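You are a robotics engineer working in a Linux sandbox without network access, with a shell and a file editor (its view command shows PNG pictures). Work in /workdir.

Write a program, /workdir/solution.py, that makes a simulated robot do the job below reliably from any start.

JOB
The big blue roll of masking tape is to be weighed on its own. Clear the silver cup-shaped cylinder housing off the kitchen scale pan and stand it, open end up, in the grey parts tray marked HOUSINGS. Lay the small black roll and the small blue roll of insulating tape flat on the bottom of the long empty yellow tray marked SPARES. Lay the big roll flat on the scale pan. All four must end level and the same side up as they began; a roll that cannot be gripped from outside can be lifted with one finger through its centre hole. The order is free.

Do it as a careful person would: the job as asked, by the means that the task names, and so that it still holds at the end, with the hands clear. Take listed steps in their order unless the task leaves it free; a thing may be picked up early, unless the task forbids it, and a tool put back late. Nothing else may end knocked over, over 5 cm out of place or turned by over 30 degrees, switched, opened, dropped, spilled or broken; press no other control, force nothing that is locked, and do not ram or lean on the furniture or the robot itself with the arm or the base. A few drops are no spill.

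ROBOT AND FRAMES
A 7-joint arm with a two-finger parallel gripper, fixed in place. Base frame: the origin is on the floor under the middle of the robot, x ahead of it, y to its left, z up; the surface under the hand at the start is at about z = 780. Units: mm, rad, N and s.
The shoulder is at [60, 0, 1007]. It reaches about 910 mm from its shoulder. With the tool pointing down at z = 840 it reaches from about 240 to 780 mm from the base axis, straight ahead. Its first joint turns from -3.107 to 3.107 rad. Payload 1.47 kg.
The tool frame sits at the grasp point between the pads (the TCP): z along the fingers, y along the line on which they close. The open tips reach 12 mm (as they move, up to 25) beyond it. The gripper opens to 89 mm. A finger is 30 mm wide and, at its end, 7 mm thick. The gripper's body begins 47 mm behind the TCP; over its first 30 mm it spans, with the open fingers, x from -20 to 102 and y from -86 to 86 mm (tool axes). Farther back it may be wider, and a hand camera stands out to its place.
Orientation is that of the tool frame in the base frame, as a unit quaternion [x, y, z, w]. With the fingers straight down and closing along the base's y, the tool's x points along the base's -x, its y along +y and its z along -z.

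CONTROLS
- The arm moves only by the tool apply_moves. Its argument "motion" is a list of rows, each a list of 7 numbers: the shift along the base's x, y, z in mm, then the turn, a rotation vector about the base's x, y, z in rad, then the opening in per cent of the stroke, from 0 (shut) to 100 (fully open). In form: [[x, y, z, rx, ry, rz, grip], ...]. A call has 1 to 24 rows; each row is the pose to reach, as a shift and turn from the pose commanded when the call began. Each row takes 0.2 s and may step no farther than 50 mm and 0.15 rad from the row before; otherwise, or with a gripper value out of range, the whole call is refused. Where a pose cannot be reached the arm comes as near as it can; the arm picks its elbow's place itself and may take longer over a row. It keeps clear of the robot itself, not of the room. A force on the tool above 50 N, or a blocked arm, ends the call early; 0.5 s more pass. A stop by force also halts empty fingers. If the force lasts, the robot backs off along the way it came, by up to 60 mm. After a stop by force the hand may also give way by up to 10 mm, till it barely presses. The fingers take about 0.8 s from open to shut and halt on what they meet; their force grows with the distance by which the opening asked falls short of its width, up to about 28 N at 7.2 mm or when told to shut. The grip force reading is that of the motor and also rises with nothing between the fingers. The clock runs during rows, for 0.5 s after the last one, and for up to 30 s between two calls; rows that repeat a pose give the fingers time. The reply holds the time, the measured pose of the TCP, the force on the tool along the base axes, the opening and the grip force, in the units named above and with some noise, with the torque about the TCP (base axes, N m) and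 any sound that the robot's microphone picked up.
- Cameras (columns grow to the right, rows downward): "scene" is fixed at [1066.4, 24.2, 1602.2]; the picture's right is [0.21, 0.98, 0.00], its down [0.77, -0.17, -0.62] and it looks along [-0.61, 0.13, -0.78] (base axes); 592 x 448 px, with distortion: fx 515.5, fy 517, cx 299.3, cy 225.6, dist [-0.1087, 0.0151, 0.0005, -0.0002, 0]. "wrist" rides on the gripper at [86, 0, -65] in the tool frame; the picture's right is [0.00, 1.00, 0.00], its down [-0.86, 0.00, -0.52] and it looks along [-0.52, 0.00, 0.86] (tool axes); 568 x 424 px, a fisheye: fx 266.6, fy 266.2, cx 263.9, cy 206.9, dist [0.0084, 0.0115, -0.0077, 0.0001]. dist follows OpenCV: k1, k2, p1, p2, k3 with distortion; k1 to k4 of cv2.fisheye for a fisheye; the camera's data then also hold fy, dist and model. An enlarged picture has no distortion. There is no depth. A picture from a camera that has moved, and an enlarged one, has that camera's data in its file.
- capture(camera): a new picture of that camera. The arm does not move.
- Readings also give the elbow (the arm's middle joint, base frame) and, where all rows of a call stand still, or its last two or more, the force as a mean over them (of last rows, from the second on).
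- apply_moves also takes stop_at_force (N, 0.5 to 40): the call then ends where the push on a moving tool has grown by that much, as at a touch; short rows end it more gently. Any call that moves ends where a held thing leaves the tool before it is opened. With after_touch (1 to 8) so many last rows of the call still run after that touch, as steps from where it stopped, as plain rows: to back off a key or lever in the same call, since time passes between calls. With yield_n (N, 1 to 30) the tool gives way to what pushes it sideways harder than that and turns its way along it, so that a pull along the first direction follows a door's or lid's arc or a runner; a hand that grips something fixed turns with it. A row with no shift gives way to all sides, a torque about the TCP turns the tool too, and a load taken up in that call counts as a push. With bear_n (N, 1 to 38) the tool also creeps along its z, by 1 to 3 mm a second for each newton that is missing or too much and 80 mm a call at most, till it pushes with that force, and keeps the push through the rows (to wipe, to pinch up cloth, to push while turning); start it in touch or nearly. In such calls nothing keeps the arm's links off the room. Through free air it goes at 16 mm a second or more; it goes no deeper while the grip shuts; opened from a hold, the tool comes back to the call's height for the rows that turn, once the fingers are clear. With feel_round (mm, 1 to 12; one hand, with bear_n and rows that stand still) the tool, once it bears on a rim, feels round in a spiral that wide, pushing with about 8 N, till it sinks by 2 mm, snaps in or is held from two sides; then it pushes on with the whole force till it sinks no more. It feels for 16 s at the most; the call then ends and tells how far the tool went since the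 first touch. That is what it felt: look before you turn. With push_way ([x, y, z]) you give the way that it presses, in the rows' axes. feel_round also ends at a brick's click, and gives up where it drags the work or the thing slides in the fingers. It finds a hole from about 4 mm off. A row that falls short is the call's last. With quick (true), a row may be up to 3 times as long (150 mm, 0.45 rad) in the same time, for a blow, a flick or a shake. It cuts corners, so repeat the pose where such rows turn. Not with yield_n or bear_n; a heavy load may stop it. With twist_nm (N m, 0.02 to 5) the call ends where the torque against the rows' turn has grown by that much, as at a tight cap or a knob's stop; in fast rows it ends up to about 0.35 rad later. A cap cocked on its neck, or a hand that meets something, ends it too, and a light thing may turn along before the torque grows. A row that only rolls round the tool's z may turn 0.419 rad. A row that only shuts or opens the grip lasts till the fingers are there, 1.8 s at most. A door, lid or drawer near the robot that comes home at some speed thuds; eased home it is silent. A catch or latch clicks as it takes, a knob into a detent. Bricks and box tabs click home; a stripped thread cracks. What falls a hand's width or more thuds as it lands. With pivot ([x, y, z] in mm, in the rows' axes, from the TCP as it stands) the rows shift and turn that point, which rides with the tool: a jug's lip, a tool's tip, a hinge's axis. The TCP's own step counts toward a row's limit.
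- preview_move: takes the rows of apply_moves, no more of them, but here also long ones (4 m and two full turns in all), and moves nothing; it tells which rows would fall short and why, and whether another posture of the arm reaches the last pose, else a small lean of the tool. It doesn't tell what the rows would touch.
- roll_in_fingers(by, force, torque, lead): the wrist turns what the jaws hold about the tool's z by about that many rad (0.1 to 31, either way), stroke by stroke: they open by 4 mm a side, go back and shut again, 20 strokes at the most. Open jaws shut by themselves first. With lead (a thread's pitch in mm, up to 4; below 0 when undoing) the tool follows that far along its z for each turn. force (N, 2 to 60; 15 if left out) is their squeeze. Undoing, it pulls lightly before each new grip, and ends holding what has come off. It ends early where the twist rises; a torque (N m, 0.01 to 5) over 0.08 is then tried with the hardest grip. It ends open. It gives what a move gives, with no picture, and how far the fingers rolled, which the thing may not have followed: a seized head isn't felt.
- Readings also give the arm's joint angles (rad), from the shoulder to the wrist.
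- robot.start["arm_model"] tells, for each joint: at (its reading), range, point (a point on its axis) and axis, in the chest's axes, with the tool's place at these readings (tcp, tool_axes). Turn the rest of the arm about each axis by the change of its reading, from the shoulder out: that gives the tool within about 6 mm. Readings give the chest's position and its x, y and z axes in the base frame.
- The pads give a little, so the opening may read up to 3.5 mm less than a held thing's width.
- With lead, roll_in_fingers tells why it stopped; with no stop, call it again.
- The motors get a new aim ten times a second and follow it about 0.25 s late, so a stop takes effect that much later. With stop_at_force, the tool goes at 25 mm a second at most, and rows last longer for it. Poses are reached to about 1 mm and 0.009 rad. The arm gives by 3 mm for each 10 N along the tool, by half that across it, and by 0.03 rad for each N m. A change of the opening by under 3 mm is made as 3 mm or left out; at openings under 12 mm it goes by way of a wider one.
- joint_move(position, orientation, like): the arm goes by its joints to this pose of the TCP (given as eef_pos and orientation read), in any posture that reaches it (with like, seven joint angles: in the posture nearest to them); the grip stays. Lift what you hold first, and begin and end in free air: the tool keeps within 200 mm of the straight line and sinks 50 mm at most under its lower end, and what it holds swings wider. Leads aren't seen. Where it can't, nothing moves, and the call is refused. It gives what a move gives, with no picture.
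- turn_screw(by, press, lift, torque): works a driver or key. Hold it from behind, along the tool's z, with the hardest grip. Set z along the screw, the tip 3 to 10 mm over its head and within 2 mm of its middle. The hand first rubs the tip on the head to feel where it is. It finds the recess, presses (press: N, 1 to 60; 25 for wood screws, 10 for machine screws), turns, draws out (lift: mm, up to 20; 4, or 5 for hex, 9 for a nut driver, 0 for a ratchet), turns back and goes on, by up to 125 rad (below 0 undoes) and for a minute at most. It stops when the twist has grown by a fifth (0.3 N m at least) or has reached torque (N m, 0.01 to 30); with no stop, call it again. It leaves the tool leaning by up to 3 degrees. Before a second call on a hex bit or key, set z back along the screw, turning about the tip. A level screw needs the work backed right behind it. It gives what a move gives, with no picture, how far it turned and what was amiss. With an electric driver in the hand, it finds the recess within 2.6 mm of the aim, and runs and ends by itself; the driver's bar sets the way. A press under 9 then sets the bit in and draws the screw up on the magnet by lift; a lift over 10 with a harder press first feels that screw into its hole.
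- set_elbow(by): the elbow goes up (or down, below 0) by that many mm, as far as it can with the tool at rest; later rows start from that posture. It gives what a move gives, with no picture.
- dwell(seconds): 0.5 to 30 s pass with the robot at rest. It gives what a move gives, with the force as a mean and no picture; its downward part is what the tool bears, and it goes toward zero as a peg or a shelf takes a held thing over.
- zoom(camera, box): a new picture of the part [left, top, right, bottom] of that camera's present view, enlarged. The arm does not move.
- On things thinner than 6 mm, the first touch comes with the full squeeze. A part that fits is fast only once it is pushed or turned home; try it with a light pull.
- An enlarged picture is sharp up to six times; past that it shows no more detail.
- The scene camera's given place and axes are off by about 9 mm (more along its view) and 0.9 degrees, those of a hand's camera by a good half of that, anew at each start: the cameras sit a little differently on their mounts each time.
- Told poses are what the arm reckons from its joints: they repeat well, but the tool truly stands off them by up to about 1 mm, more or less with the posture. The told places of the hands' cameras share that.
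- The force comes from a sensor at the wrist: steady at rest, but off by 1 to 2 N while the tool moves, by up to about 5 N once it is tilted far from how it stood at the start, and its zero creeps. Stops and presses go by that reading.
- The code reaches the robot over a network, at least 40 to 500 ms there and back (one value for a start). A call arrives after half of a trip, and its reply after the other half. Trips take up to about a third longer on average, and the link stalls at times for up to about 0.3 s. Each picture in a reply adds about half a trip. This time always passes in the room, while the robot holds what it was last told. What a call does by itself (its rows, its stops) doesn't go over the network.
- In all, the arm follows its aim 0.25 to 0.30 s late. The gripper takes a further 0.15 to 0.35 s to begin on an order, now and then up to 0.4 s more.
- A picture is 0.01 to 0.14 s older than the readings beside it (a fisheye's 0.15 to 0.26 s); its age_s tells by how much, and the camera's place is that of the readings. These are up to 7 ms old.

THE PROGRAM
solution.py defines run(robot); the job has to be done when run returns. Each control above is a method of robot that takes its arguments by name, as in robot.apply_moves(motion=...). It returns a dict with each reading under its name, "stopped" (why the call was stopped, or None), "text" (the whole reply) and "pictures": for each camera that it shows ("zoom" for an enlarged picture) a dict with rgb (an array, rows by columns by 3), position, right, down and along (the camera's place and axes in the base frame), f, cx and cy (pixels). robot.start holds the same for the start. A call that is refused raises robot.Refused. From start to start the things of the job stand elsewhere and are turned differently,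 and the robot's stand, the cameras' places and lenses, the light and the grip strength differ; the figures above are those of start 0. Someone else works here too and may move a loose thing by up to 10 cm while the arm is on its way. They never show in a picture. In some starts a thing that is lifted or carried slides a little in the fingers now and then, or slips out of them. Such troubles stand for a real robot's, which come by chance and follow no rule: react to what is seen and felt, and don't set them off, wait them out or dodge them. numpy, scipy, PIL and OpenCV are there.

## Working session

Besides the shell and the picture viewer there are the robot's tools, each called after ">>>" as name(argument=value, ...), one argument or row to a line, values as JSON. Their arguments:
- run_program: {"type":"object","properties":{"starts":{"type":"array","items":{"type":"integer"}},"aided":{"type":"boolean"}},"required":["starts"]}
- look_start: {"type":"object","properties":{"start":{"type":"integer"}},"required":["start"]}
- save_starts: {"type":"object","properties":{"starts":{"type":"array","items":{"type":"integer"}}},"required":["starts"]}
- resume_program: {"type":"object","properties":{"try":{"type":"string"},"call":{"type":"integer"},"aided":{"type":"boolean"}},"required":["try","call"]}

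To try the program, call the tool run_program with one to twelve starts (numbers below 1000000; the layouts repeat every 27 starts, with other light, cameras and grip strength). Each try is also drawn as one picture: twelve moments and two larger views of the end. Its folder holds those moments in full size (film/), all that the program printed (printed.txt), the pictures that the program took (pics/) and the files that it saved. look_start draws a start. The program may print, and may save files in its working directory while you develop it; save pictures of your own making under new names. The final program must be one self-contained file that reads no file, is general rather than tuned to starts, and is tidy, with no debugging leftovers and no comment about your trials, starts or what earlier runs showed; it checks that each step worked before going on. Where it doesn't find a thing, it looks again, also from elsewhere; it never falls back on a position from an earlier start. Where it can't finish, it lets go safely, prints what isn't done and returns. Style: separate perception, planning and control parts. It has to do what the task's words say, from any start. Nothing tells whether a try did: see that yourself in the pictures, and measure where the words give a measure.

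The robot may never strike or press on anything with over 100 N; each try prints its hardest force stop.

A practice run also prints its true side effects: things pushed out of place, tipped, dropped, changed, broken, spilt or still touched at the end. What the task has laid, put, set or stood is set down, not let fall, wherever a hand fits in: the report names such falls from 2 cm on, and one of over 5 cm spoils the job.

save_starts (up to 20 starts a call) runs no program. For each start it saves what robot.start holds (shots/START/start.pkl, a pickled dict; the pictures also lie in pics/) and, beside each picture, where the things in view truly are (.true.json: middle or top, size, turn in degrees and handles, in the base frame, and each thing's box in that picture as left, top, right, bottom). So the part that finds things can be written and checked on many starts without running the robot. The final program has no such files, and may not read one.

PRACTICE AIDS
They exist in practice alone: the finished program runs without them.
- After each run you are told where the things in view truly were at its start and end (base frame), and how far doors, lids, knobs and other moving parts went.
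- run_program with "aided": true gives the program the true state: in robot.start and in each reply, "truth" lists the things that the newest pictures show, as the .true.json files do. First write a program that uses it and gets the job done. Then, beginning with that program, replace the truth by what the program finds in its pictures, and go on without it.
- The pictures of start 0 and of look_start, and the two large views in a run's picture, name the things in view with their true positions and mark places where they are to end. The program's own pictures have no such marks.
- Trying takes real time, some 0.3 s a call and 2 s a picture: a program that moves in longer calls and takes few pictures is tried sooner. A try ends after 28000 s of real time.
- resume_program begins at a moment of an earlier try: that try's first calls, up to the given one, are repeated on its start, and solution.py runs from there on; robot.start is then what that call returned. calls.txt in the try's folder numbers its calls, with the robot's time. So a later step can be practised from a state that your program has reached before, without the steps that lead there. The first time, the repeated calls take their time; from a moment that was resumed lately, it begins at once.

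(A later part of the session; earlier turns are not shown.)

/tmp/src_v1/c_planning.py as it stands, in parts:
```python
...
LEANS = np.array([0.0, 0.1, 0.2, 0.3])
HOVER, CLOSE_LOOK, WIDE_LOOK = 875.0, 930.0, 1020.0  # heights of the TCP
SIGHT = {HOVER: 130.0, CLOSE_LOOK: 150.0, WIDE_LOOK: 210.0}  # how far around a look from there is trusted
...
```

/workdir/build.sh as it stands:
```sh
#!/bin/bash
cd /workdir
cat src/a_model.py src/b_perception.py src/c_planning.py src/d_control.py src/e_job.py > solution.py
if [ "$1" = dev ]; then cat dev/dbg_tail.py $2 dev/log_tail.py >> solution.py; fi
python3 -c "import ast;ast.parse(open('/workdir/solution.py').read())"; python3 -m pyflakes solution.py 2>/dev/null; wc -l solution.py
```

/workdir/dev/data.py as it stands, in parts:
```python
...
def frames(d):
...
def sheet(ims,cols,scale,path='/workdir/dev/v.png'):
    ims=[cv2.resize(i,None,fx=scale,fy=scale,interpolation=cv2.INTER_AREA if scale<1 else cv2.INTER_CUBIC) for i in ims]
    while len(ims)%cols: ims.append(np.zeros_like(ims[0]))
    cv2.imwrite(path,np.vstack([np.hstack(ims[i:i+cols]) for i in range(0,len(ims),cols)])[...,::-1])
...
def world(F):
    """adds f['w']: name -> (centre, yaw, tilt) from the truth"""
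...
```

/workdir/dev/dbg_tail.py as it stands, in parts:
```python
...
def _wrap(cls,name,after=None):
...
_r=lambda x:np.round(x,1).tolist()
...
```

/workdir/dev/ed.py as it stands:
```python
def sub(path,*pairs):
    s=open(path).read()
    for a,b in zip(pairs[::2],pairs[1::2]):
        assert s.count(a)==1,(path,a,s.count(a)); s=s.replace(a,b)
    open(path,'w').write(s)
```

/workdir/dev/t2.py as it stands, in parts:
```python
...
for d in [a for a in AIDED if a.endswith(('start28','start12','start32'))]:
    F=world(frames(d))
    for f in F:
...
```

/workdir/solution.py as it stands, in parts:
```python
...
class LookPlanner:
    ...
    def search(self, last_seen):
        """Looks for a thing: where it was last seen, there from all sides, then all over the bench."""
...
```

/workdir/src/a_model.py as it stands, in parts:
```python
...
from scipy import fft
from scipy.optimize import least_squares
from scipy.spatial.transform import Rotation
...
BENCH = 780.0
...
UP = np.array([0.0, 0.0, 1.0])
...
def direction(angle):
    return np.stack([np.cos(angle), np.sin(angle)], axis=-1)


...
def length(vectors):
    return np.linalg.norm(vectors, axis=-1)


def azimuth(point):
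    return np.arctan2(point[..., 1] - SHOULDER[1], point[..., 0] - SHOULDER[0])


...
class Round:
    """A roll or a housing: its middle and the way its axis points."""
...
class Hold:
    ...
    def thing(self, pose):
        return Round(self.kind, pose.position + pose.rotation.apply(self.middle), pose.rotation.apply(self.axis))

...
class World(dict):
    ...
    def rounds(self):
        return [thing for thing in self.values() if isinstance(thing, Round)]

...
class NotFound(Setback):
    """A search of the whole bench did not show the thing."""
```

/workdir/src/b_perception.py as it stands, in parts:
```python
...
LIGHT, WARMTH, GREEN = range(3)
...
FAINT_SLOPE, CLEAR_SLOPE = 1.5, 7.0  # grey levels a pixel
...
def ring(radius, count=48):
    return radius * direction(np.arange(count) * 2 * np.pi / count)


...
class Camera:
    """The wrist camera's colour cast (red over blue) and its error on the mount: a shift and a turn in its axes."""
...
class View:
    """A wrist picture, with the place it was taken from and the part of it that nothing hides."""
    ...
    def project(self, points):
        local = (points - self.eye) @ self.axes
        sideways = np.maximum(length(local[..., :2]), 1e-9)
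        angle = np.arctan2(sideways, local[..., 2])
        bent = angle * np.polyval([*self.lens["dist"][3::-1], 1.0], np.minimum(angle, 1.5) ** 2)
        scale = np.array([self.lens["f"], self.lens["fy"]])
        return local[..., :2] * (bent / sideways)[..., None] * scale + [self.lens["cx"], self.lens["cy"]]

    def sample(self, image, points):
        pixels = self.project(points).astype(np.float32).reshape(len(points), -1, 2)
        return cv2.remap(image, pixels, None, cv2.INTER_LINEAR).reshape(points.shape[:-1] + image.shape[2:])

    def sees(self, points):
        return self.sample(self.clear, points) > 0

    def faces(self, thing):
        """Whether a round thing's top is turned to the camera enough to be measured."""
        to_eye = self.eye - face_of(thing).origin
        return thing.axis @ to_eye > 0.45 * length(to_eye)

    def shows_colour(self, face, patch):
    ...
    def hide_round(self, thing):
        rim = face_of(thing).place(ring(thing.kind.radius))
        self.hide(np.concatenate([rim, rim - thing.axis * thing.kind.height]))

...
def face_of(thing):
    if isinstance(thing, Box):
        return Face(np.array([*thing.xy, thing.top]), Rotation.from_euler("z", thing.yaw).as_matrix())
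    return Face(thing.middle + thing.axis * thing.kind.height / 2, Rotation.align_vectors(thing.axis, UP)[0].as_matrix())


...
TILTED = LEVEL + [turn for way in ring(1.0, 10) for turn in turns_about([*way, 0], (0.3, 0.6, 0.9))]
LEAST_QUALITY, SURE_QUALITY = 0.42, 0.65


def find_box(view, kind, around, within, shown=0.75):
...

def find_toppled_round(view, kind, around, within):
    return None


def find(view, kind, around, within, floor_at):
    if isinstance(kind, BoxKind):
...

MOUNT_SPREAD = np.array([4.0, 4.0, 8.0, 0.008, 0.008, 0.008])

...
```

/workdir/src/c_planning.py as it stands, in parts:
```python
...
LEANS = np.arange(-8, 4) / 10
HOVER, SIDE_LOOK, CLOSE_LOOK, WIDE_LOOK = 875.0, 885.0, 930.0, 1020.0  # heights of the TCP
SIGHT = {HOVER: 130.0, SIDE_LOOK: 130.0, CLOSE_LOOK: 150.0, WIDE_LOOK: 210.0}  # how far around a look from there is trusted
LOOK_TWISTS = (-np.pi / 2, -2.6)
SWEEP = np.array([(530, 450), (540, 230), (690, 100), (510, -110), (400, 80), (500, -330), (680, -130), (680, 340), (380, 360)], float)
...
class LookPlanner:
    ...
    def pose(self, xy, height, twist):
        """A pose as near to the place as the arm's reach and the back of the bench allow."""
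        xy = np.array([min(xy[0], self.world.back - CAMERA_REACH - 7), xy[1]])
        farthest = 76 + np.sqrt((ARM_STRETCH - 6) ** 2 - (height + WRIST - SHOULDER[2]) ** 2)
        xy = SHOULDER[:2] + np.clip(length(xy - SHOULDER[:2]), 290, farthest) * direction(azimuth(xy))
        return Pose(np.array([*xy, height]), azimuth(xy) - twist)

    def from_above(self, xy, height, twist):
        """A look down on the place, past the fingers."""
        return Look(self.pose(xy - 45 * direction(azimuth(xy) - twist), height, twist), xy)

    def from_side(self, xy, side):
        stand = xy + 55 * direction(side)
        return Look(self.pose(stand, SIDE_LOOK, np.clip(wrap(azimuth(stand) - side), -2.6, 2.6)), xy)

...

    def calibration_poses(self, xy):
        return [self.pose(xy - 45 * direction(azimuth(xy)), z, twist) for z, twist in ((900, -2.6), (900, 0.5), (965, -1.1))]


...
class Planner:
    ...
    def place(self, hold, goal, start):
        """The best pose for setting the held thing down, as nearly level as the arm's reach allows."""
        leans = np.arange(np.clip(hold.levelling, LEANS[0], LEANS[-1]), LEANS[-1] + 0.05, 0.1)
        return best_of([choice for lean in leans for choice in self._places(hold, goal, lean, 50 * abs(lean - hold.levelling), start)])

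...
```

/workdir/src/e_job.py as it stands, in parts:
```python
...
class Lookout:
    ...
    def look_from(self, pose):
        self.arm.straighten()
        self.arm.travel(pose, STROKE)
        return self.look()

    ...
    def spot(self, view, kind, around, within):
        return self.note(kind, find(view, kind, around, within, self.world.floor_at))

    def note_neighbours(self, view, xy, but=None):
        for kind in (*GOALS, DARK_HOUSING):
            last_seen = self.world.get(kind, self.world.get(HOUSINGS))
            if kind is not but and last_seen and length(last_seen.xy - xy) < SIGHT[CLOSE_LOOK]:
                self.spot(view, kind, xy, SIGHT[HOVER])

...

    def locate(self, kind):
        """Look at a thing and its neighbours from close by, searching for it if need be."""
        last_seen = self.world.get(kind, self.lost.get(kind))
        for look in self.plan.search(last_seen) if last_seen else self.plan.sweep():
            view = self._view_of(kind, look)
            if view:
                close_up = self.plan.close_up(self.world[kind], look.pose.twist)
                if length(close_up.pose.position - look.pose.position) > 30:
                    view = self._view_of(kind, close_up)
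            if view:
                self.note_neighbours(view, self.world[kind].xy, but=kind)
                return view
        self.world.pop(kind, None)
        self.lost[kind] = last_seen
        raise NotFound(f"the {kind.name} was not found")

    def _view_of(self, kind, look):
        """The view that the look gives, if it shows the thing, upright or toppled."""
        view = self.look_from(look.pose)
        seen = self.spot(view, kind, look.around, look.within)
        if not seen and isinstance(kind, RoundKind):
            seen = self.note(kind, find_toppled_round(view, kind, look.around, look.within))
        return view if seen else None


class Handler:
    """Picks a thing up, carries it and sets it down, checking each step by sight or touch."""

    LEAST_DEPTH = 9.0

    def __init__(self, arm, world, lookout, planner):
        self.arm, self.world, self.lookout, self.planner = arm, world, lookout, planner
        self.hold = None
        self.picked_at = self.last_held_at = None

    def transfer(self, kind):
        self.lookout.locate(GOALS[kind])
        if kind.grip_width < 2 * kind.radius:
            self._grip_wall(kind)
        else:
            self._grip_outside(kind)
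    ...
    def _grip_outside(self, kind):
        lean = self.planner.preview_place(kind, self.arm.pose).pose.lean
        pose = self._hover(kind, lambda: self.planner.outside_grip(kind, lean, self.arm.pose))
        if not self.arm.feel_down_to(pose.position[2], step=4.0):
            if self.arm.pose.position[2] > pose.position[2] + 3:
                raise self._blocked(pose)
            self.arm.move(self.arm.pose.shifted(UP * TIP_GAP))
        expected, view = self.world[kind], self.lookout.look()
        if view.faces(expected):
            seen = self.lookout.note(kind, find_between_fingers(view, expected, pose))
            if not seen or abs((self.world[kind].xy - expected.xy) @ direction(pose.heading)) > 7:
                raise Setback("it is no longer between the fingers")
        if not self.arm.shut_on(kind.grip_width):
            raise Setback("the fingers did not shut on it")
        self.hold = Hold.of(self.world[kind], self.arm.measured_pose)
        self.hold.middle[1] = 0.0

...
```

View /workdir/dev/v.png

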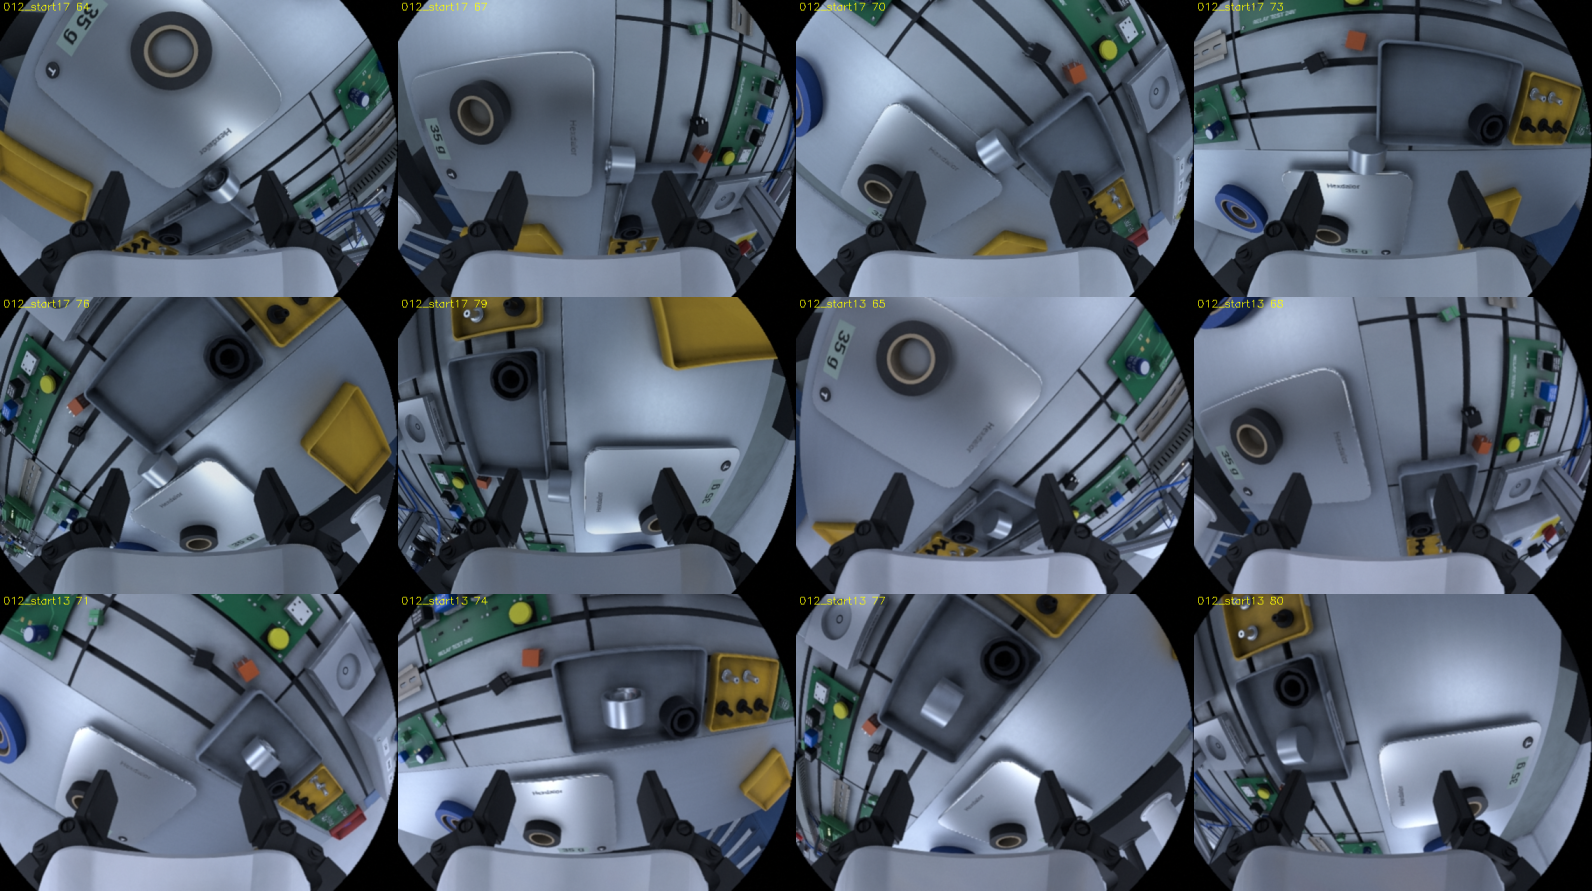

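```bash
cd /workdir; python3 - <<'E'
from dev.ed import sub
sub('src/b_perception.py',
'''def find_toppled_round(view, kind, around, within):
    return None


''','',
'''MOUNT_SPREAD = ''','''class Outline:
    """The directions of a picture's edges, for rating a round thing's outline from any side."""

    def __init__(self, view, blur):
        rows, columns = np.gradient(view.channels[..., LIGHT])
        lines = (columns + 1j * rows) ** 2 / (columns ** 2 + rows ** 2 + (2 * FAINT_SLOPE) ** 2) * view.clear
        self.view, self.lines = view, cv2.GaussianBlur(np.dstack([lines.real, lines.imag]), (0, 0), blur)

    def rate(self, kind, middles, axis):
        """From 0 to 1 for each middle: how well the two rims, and how well the two sides, lie on edges."""
        to_eye = self.view.eye - middles
        spokes = face_of(Round(kind, np.zeros(3), axis)).axes[:, :2].dot(ring(1.0, 16).T).T
        ends = np.repeat([1, -1], len(spokes))[:, None] * axis
        spokes = np.concatenate([spokes, spokes])
        shown = (to_eye @ spokes.T > kind.radius) | (to_eye @ ends.T > kind.height / 2)
        rims = self._agreement(middles[:, None] + spokes * kind.radius + ends * kind.height / 2, np.cross(axis, spokes))
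        across = np.cross(to_eye, axis)
        across *= kind.radius / length(across)[:, None]
        sides = [middles + side * across + part * kind.height * axis for side in (1, -1) for part in (-0.3, 0.0, 0.3)]
        return np.array([(rims * shown).sum(axis=1) / shown.sum(axis=1), self._agreement(np.stack(sides, axis=1), axis).mean(axis=1)])

    def _agreement(self, points, tangents):
        way = (self.view.project(points + tangents) - self.view.project(points)) @ [1, 1j]
        return (self.view.sample(self.lines, points) @ [1, 1j] * -(way.conj() / np.maximum(abs(way), 1e-6)) ** 2).real


def axis_of(heading, tilt):
    return np.array([*np.sin(tilt) * direction(heading), np.cos(tilt)])


def rate_outline(outlines, kind, middles, axis):
    return [0.7, 0.3] @ np.mean([outline.rate(kind, middles, axis) for outline in outlines], axis=0)


def toppled_candidates(views, kind, around, within):
    rough, fine = ([Outline(view, blur) for view in views] for blur in (2.5, 0.8))
    grid = np.array(list(product(np.arange(-within, within, 4.5), repeat=2)))
    grid = grid[length(grid) < within]
    middles = np.c_[around + grid, np.full(len(grid), BENCH + kind.radius + 2)]
    guesses = []
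    for heading, tilt in [(h, t) for t, span in ((1.0, 360), (np.pi / 2, 180)) for h in np.radians(np.arange(0, span, 20))]:
        rates = rate_outline(rough, kind, middles, axis_of(heading, tilt))
        guesses.append((rates.max(), [*middles[rates.argmax()], heading, tilt]))
    steps = np.diag([2.0, 2.0, 2.0, 0.15, 0.15])
    fits = [minimize(lambda x: -rate_outline(fine, kind, x[None, :3], axis_of(*x[3:]))[0], guess, method="Nelder-Mead",
                     options={"initial_simplex": np.r_[[guess], guess + steps], "xatol": 0.1, "fatol": 1e-3})
            for _, guess in sorted(guesses, reverse=True)[:8]]
    return [(g[0],f) for g,f in zip(sorted(guesses, reverse=True),fits)]


MOUNT_SPREAD = ''')
sub('src/a_model.py','import least_squares','import least_squares, minimize')
E
bash build.sh; cat > dev/ev4.py <<'E'
import sys,time,re; sys.path.insert(0,'/workdir')
from data import *
import solution as S
def rings(r):
    d='/workdir/runs/'+r; F=frames(d)
    m=eval(re.search(r'calibrate : (.*)',open(d+'/notes.txt').read()).group(1))
    cam=S.Camera(S.View(F[0]['pic'],F[0]['reading'],S.Camera()).room_warmth,np.r_[m[0],np.radians(m[1])])
    cur=[]
    for f in F:
        if abs(f['reading']['eef_pos'][2]-885)<3: cur.append(f)
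        else:
            if len(cur)>=8:
                t=[t for t in cur[0]['truth'] if t['name']=='cylinder housing'][:1]
                yield cur[0]['n'],[S.View(f['pic'],f['reading'],cam) for f in cur],np.mean([f['reading']['eef_pos'][:2] for f in cur],axis=0),[(x['centre'],x['tilt']) for x in t]
            cur=[]
if __name__=='__main__':
  for r in sys.argv[1:]:
    for n,views,c,t in rings(r):
        t0=time.time(); R=S.toppled_candidates(views,S.HOUSING,c,130.)
        print(r,n,c.round(),t,'%.1fs'%(time.time()-t0))
        for g,f in R: print('    %.3f %.3f'%(g,-f.fun),f.x[:3].round(1),np.degrees(f.x[3:]).round())
E
cd dev; python3 ev4.py 012_start4 012_start9 012_start13 012_start17 012_start11 012_start12
```

```text
1396 solution.py
012_start4 100 [522. 114.] [([593.0, 60.0, 800.0], 90)] 7.2s
    0.231 0.315 [528.6 213.8 803.9] [282.  55.]
    0.229 0.279 [529.4 218.7 802.5] [206.  57.]
    0.225 0.272 [527.4 215.  803. ] [255.  60.]
    0.225 0.326 [525.9 220.2 801.4] [226.  43.]
    0.213 0.301 [528.8 214.9 803.4] [299.  50.]
    0.205 0.295 [523.2 223.4 801.6] [247.  48.]
    0.200 0.246 [529.  219.1 801.5] [323.  43.]
    0.190 0.261 [528.8 213.9 805.2] [183.  62.]
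012_start9 166 [514. 388.] [([551.0, 375.0, 792.0], 180)] 7.3s
    0.277 0.405 [474.4 444.4 799.4] [124.  36.]
    0.275 0.343 [477.6 452.1 800.1] [288.  65.]
    0.275 0.347 [465.4 443.  800.8] [327.  60.]
    0.273 0.346 [465.6 443.  800.3] [327.  59.]
    0.269 0.323 [478.  456.3 800. ] [308.  61.]
    0.265 0.322 [474.4 454.5 803.5] [237.  57.]
    0.264 0.311 [470.6 443.7 802.4] [83. 56.]
    0.261 0.319 [469.6 443.2 802.2] [-7. 56.]
012_start13 62 [637. 135.] [([714.0, 79.0, 804.0], 90)] 7.6s
    0.208 0.424 [713.8  79.5 803.9] [ 2. 90.]
    0.204 0.283 [686.3  17.6 801.5] [192.  53.]
    0.201 0.394 [692.5  15.8 793.5] [118.  46.]
    0.199 0.284 [691.   20.8 798.1] [19. 65.]
    0.195 0.328 [687.4  20.1 799.4] [82. 69.]
    0.194 0.411 [692.   16.  794.7] [110.  60.]
    0.190 0.270 [687.1  18.3 801.2] [196.  56.]
    0.190 0.259 [688.6  26.9 801.1] [59. 63.]
012_start17 61 [625. 228.] [([659.0, 248.0, 800.0], 90)] 7.1s
    0.212 0.516 [658.3 246.8 800.2] [-5. 91.]
    0.183 0.278 [690.8 119.7 798.8] [85. 63.]
    0.181 0.234 [688.9 114.6 802.2] [206.  53.]
    0.177 0.294 [691.3 117.9 797.8] [87. 69.]
    0.176 0.261 [688.4 123.4 801.3] [60. 72.]
    0.176 0.234 [692.8 126.5 802.3] [114.  60.]
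    0.173 0.240 [688.  116.3 803.7] [185.  53.]
    0.171 0.253 [691.7 124.4 803.2] [24. 49.]
012_start11 68 [674. 237.] [([714.0, 220.0, 800.0], 90)] 7.1s
    0.223 0.535 [714.4 219.5 800.2] [92. 91.]
    0.217 0.258 [567.7 254.6 802.6] [ 4. 58.]
    0.214 0.291 [562.4 258.6 801.8] [31. 48.]
    0.211 0.313 [565.2 256.9 799.2] [49. 33.]
    0.210 0.322 [564.1 258.  799.9] [54. 28.]
    0.203 0.534 [714.4 219.6 800. ] [92. 91.]
    0.202 0.248 [568.  254.7 805.1] [341.  56.]
    0.185 0.238 [566.3 254.6 803.9] [319.  49.]
012_start12 64 [479. 143.] [([-415.0, -868.0, 20.0], 90)] 7.8s
    0.247 0.394 [556.8  57.1 798.5] [104.  61.]
    0.231 0.426 [558.9  53.2 796.5] [115.  64.]
    0.228 0.320 [557.6  61.5 800. ] [178.  65.]
    0.226 0.314 [558.3  60.6 800.4] [66. 60.]
    0.223 0.450 [558.8  50.8 794.6] [110.  59.]
    0.218 0.306 [508.1 265.5 805.5] [273.  61.]
    0.215 0.306 [557.5  61.9 799.6] [193.  65.]
    0.214 0.285 [508.8 267.7 801.7] [267.  60.]
```

```bash
cd /workdir/dev; python3 - <<'E'
from ed import sub
sub('ev4.py',
'''[S.View(f['pic'],f['reading'],cam) for f in cur],''','''[hid(S.View(f['pic'],f['reading'],cam),f['w']) for f in cur],''',
'F=frames(d)','F=world(frames(d))',
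'def rings','''def hid(v,w):
    for k,K in (('big',S.BIG),('black',S.BLACK),('blue',S.BLUE),('dark',S.DARK_HOUSING)): v.hide_round(S.Round(K,w[k][0]))
    return v
def busy(views,thing):
    face=S.face_of(thing); P=face.place(np.concatenate([S.ring(thing.kind.hole*p,16) for p in (.3,.6,.85)])); P=P[P[:,2]>face.origin[2]-2]
    w=np.array([max(0,(v.eye-face.origin)@thing.axis/S.length(v.eye-face.origin)) for v in views])
    V=[v.sample(v.channels,P)[:,0]/v.room_lightness for v in views]
    i=w.argmax(); return 'cos %.2f std %.2f mean %.2f'%(w[i],np.std(np.log(V[i]+.05)),V[i].mean())
def rings''',
'''        for g,f in R: print('    %.3f %.3f'%(g,-f.fun),f.x[:3].round(1),np.degrees(f.x[3:]).round())''',
'''        for g,f in sorted(R,key=lambda r:r[1].fun)[:3]: print('    %.3f %.3f'%(g,-f.fun),f.x[:3].round(1),np.degrees(f.x[3:]).round(),[busy(views,S.Round(S.HOUSING,f.x[:3],s*S.axis_of(*f.x[3:]))) for s in(1,-1)])''')
E
python3 ev4.py 012_start4 012_start9 012_start13 012_start17 012_start11 012_start12
```

```text
012_start4 100 [522. 114.] [([593.0, 60.0, 800.0], 90)] 7.3s
    0.189 0.431 [592.1  60.5 800.2] [92. 91.] ['cos 0.75 std 0.12 mean 0.63', 'cos 0.36 std 0.25 mean 0.49']
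    0.169 0.431 [592.1  60.6 800.2] [92. 90.] ['cos 0.75 std 0.12 mean 0.63', 'cos 0.35 std 0.25 mean 0.48']
    0.136 0.223 [593.9  60.8 798.9] [210.  43.] ['cos 0.99 std 0.38 mean 1.18', 'cos 0.00 std 0.11 mean 0.98']
012_start9 166 [514. 388.] [([551.0, 375.0, 792.0], 180)] 7.7s
    0.115 0.218 [551.7 377.1 798.6] [70. 52.] ['cos 0.98 std 0.01 mean 1.07', 'cos 0.02 std 0.27 mean 0.94']
    0.113 0.217 [550.3 377.6 797.6] [84. 56.] ['cos 0.96 std 0.03 mean 1.07', 'cos 0.02 std 0.40 mean 1.05']
    0.121 0.202 [554.4 378.5 799.9] [40. 58.] ['cos 0.90 std 0.07 mean 1.05', 'cos 0.17 std 0.17 mean 1.55']
012_start13 62 [637. 135.] [([714.0, 79.0, 804.0], 90)] 7.3s
    0.193 0.397 [713.8  79.6 803.9] [ 1. 90.] ['cos 0.32 std 0.34 mean 0.85', 'cos 0.74 std 0.29 mean 0.26']
    0.122 0.221 [716.6  79.3 803.1] [119.  36.] ['cos 0.94 std 0.32 mean 0.37', 'cos 0.00 std 0.06 mean 0.53']
    0.131 0.194 [683.7 115.9 801.6] [ 3. 50.] ['cos 0.93 std 0.16 mean 0.56', 'cos 0.11 std 0.05 mean 0.62']
012_start17 61 [625. 228.] [([659.0, 248.0, 800.0], 90)] 7.1s
    0.212 0.516 [658.3 246.8 800.2] [-5. 91.] ['cos 0.50 std 0.13 mean 0.79', 'cos 0.71 std 0.41 mean 0.26']
    0.144 0.510 [658.3 246.9 800.3] [174.  90.] ['cos 0.70 std 0.41 mean 0.26', 'cos 0.51 std 0.12 mean 0.79']
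    0.159 0.234 [657.9 246.3 803.5] [101.  55.] ['cos 0.95 std 0.24 mean 1.29', 'cos 0.08 std 0.07 mean 0.78']
012_start11 68 [674. 237.] [([714.0, 220.0, 800.0], 90)] 7.1s
    0.223 0.535 [714.4 219.5 800.2] [92. 91.] ['cos 0.68 std 0.26 mean 0.45', 'cos 0.57 std 0.02 mean 0.55']
    0.203 0.534 [714.4 219.6 800. ] [92. 91.] ['cos 0.69 std 0.26 mean 0.45', 'cos 0.56 std 0.02 mean 0.55']
    0.136 0.208 [708.2 224.1 801.3] [175.  56.] ['cos 0.99 std 0.14 mean 0.80', 'cos 0.00 std 0.16 mean 0.81']
012_start12 64 [479. 143.] [([-415.0, -868.0, 20.0], 90)] 7.5s
    0.140 0.212 [533.2 100.5 801.1] [309.  45.] ['cos 0.94 std 0.34 mean 0.51', 'cos 0.11 std 0.04 mean 0.79']
    0.141 0.201 [534.1  98.3 803.8] [37. 55.] ['cos 0.89 std 0.16 mean 0.64', 'cos 0.14 std 0.04 mean 0.69']
    0.144 0.193 [435.5 166.5 803.7] [331.  57.] ['cos 0.97 std 0.25 mean 1.16', 'cos 0.00 std 0.42 mean 0.95']
```

```bash
cd /workdir/dev; python3 - <<'E'
from ev4 import *
C={'012_start4':([592.1,60.5,800.2],272),'012_start13':([713.8,79.6,803.9],1),'012_start17':([658.3,246.8,800.2],175),'012_start11':([714.4,219.5,800.2],92)}
ims=[]
for r,(m,h) in C.items():
    n,views,c,t=next(rings(r))
    for s in (1,-1):
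        th=S.Round(S.HOUSING,np.array(m),s*S.axis_of(np.radians(h),np.pi/2)); face=S.face_of(th)
        w=np.array([max(0,(v.eye-face.origin)@th.axis/S.length(v.eye-face.origin)) for v in views]); v=views[w.argmax()]
        across=np.cross(th.axis,S.UP)
        P=face.origin+np.multiply.outer(np.linspace(-.85,.85,21)*16.8,across)[None]+np.outer([0,3,6],S.UP)[:,None]
        rough=[np.abs(np.diff(np.log(u.sample(u.channels,P)[...,0]+8),axis=1)).mean() for u in views]
        print(r,s,'rough best %.3f  weighted %.3f'%(rough[w.argmax()],np.average(rough,weights=w**3)))
        x,y=v.project(th.middle).astype(int); ims.append(v.rgb[y-45:y+45,x-45:x+45].astype(np.uint8))
sheet(ims,4,3)
E
```

```text
012_start4 1 rough best 0.088  weighted 0.086
012_start4 -1 rough best 0.025  weighted 0.015
012_start13 1 rough best 0.113  weighted 0.108
012_start13 -1 rough best 0.072  weighted 0.032
012_start17 1 rough best 0.177  weighted 0.153
012_start17 -1 rough best 0.019  weighted 0.020
012_start11 1 rough best 0.126  weighted 0.132
012_start11 -1 rough best 0.009  weighted 0.009
```

View /workdir/dev/v.png

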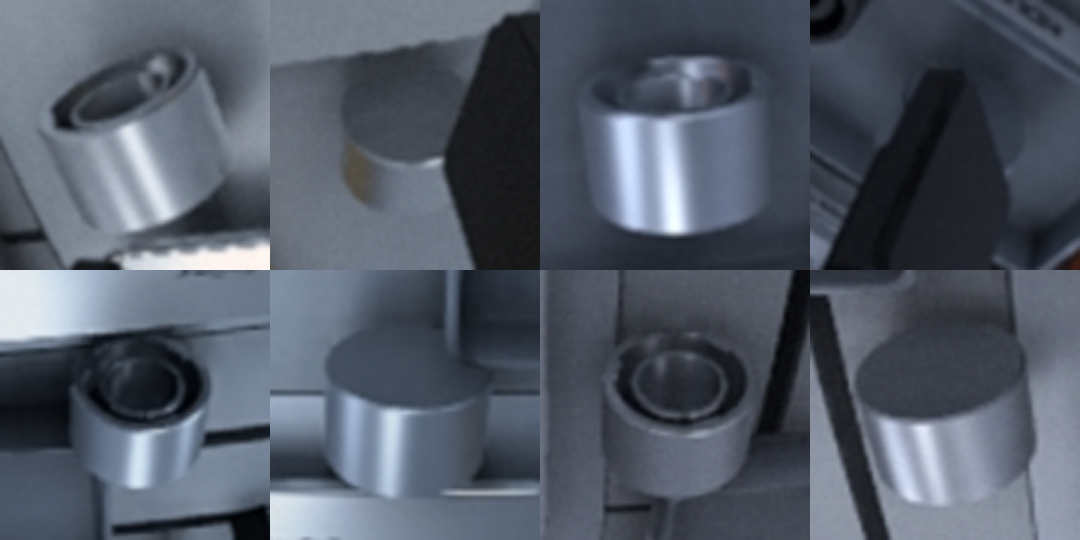

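```bash
cd /workdir; python3 - <<'E'
from dev.ed import sub
s=open('src/b_perception.py').read()
a=s.index('def axis_of('); b=s.index('MOUNT_SPREAD = ')
s=s[:a]+'''def axis_of(heading, tilt):
    return np.array([*np.sin(tilt) * direction(heading), np.cos(tilt)])


def roughness(views, thing):
    """How much the lightness varies across the thing's top in the views that show it. A closed end is plain."""
    line = face_of(thing).origin + 3 * UP + np.outer(np.linspace(-0.85, 0.85, 21) * thing.kind.hole, np.cross(thing.axis, UP))
    steps = [np.abs(np.diff(np.log(view.sample(view.channels, line)[:, LIGHT] + 8))).mean() for view in views]
    weights = [max(view.squareness(thing), 0) ** 3 * view.sees(line).all() for view in views]
    return np.average([*steps, MIDDLING_ROUGHNESS], weights=[*weights, 0.002])


def find_toppled_round(views, kind, around, within):
    """A round thing that lies on its side or nearly so, from views all around it."""
    def rate(outlines, middles, heading, tilt):
        return np.mean([outline.rate(kind, middles, axis_of(heading, tilt)) for outline in outlines], axis=0)

    blurred, sharp = ([Outline(view, blur) for view in views] for blur in (2.5, 0.8))
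    grid = np.array([(x, y, 0.0) for x, y in product(np.arange(-within, within, 4.5), repeat=2) if np.hypot(x, y) < within])
    guesses = []
    for turn in [*product(np.radians(range(0, 360, 20)), [1.0]), *product(np.radians(range(0, 180, 20)), [np.pi / 2])]:
        middles = grid + [*around, BENCH + 1 + Round(kind, np.zeros(3), axis_of(*turn)).half_height]
        rates = rate(blurred, middles, *turn)
        guesses.append((rates.max(), [*middles[rates.argmax()], *turn]))
    steps = np.r_[np.zeros((1, 5)), np.diag([2.0, 2.0, 2.0, 0.15, 0.15])]
    best = min((minimize(lambda x: -rate(sharp, x[None, :3], *x[3:])[0], guess, method="Nelder-Mead",
                         options={"initial_simplex": guess + steps, "xatol": 0.1, "fatol": 1e-3})
                for _, guess in sorted(guesses)[-8:]), key=lambda result: result.fun)
    if -best.fun < LEAST_OUTLINE:
        return None
    ways_round = [Round(kind, best.x[:3], sign * axis_of(*best.x[3:])) for sign in (1, -1)]
    return max((thing for thing in ways_round if thing.tilt < 2.0), key=lambda thing: roughness(views, thing))


'''+s[b:]
open('src/b_perception.py','w').write(s)
sub('src/b_perception.py',
'''LEAST_QUALITY, SURE_QUALITY = 0.42, 0.65
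''','''LEAST_QUALITY, SURE_QUALITY = 0.42, 0.65
LEAST_OUTLINE, MIDDLING_ROUGHNESS = 0.29, 0.045
''',
'''    def faces(self, thing):
        """Whether a round thing's top is turned to the camera enough to be measured."""
        to_eye = self.eye - face_of(thing).origin
        return thing.axis @ to_eye > 0.45 * length(to_eye)
''','''    def squareness(self, thing):
        """1 where a round thing's top is seen square on, 0 where it is seen edge on."""
        to_eye = self.eye - face_of(thing).origin
        return thing.axis @ to_eye / length(to_eye)

    def faces(self, thing):
        return self.squareness(thing) > 0.45
''',
'''"""From 0 to 1 for each middle: how well the two rims, and how well the two sides, lie on edges."""''','''"""For each middle, how well the thing's two rims and two sides lie on edges, up to 1."""''',
'''        sides = [middles + side * across + part * kind.height * axis for side in (1, -1) for part in (-0.3, 0.0, 0.3)]
        return np.array([(rims * shown).sum(axis=1) / shown.sum(axis=1), self._agreement(np.stack(sides, axis=1), axis).mean(axis=1)])
''','''        sides = np.stack([middles + side * across + part * kind.height * axis for side in (1, -1) for part in (-0.3, 0, 0.3)], axis=1)
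        return 0.7 * np.average(rims, axis=1, weights=shown) + 0.3 * self._agreement(sides, axis).mean(axis=1)
''')
s=open('src/c_planning.py').read()
a=s.index('    def from_side('); b=s.index('    def calibration_poses')
s=s[:a]+'''    def near(self, xy):
        return (self.from_above(xy, height, twist) for twist in LOOK_TWISTS for height in (CLOSE_LOOK, WIDE_LOOK))

    def sweep(self, twists=LOOK_TWISTS):
        return (self.from_above(xy, WIDE_LOOK, twist) for twist in twists for xy in SWEEP)

    def poses_around(self, xy):
        """Low poses from which the camera sees the place aslant, from all sides."""
        sides = azimuth(xy) - np.linspace(-2.75, 2.75, 8)
        stands = xy + 55 * direction(sides)
        return [self.pose(stand, HOVER + 10, twist) for stand, twist in zip(stands, np.clip(azimuth(stands) - sides, -2.6, 2.6))]

'''+s[b:]
open('src/c_planning.py','w').write(s)
sub('src/c_planning.py','HOVER, SIDE_LOOK, CLOSE_LOOK, WIDE_LOOK = 875.0, 885.0, 930.0','HOVER, CLOSE_LOOK, WIDE_LOOK = 875.0, 930.0',' SIDE_LOOK: 130.0,','')
s=open('src/e_job.py').read()
a=s.index('    def locate('); b=s.index('class Handler')
s=s[:a]+'''    def locate(self, kind):
        """Look at a thing and its neighbours from close by, searching for it if need be."""
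        last_seen = self.world.get(kind, self.lost.get(kind))
        view = last_seen and (self._search(kind, self.plan.near(last_seen.xy)) or self._search_toppled(last_seen))
        view = view or self._search(kind, self.plan.sweep(LOOK_TWISTS[:1]))
        if not view:
            self.world.pop(kind, None)
            self.lost[kind] = last_seen
            raise NotFound(f"the {kind.name} was not found")
        self.note_neighbours(view, self.world[kind].xy, but=kind)
        return view

    def _search(self, kind, looks):
        """Take the looks till one shows the thing and a look from close above bears that out; gives that view."""
        for look in looks:
            view = self.look_from(look.pose)
            if not self.spot(view, kind, look.around, look.within):
                continue
            close = self.plan.from_above(self.world[kind].xy, CLOSE_LOOK, look.pose.twist)
            if length(close.pose.position - look.pose.position) < 30:
                return view
            view = self.look_from(close.pose)
            if self.spot(view, kind, close.around, close.within):
                return view
        return None

    def _search_toppled(self, last_seen):
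        if isinstance(last_seen, Box):
            return None
        kind = last_seen.kind
        views = [self.look_from(pose) for pose in self.plan.poses_around(last_seen.xy)]
        for view, other in product(views, self.world.rounds()):
            if other.kind is not kind:
                view.hide_round(other)
        thing = find_toppled_round(views, kind, last_seen.xy, SIGHT[WIDE_LOOK])
        if thing is None:
            return None
        self.world[kind] = thing
        return self.look_from(self.plan.from_above(thing.xy, CLOSE_LOOK, LOOK_TWISTS[0]).pose)


'''+s[b:]
open('src/e_job.py','w').write(s)
sub('src/e_job.py','''pose.position[2] + 3:
''','''pose.position[2] + 3 + 3 * self.world[kind].tilt:
''')
E
cat >> dev/dbg_tail.py <<'E'
_wrap(Lookout,'_search_toppled',lambda s,r,l:r and (_r(s.world[l.kind].middle),np.round(s.world[l.kind].axis,2).tolist()))
E
sed -i 's/^DROPS=.*/DROPS={HOUSING:1,BLACK:0,BLUE:0,BIG:0}/' dev/drop_h.py
bash build.sh dev dev/drop_h.py
```

```text
1501 solution.py
```

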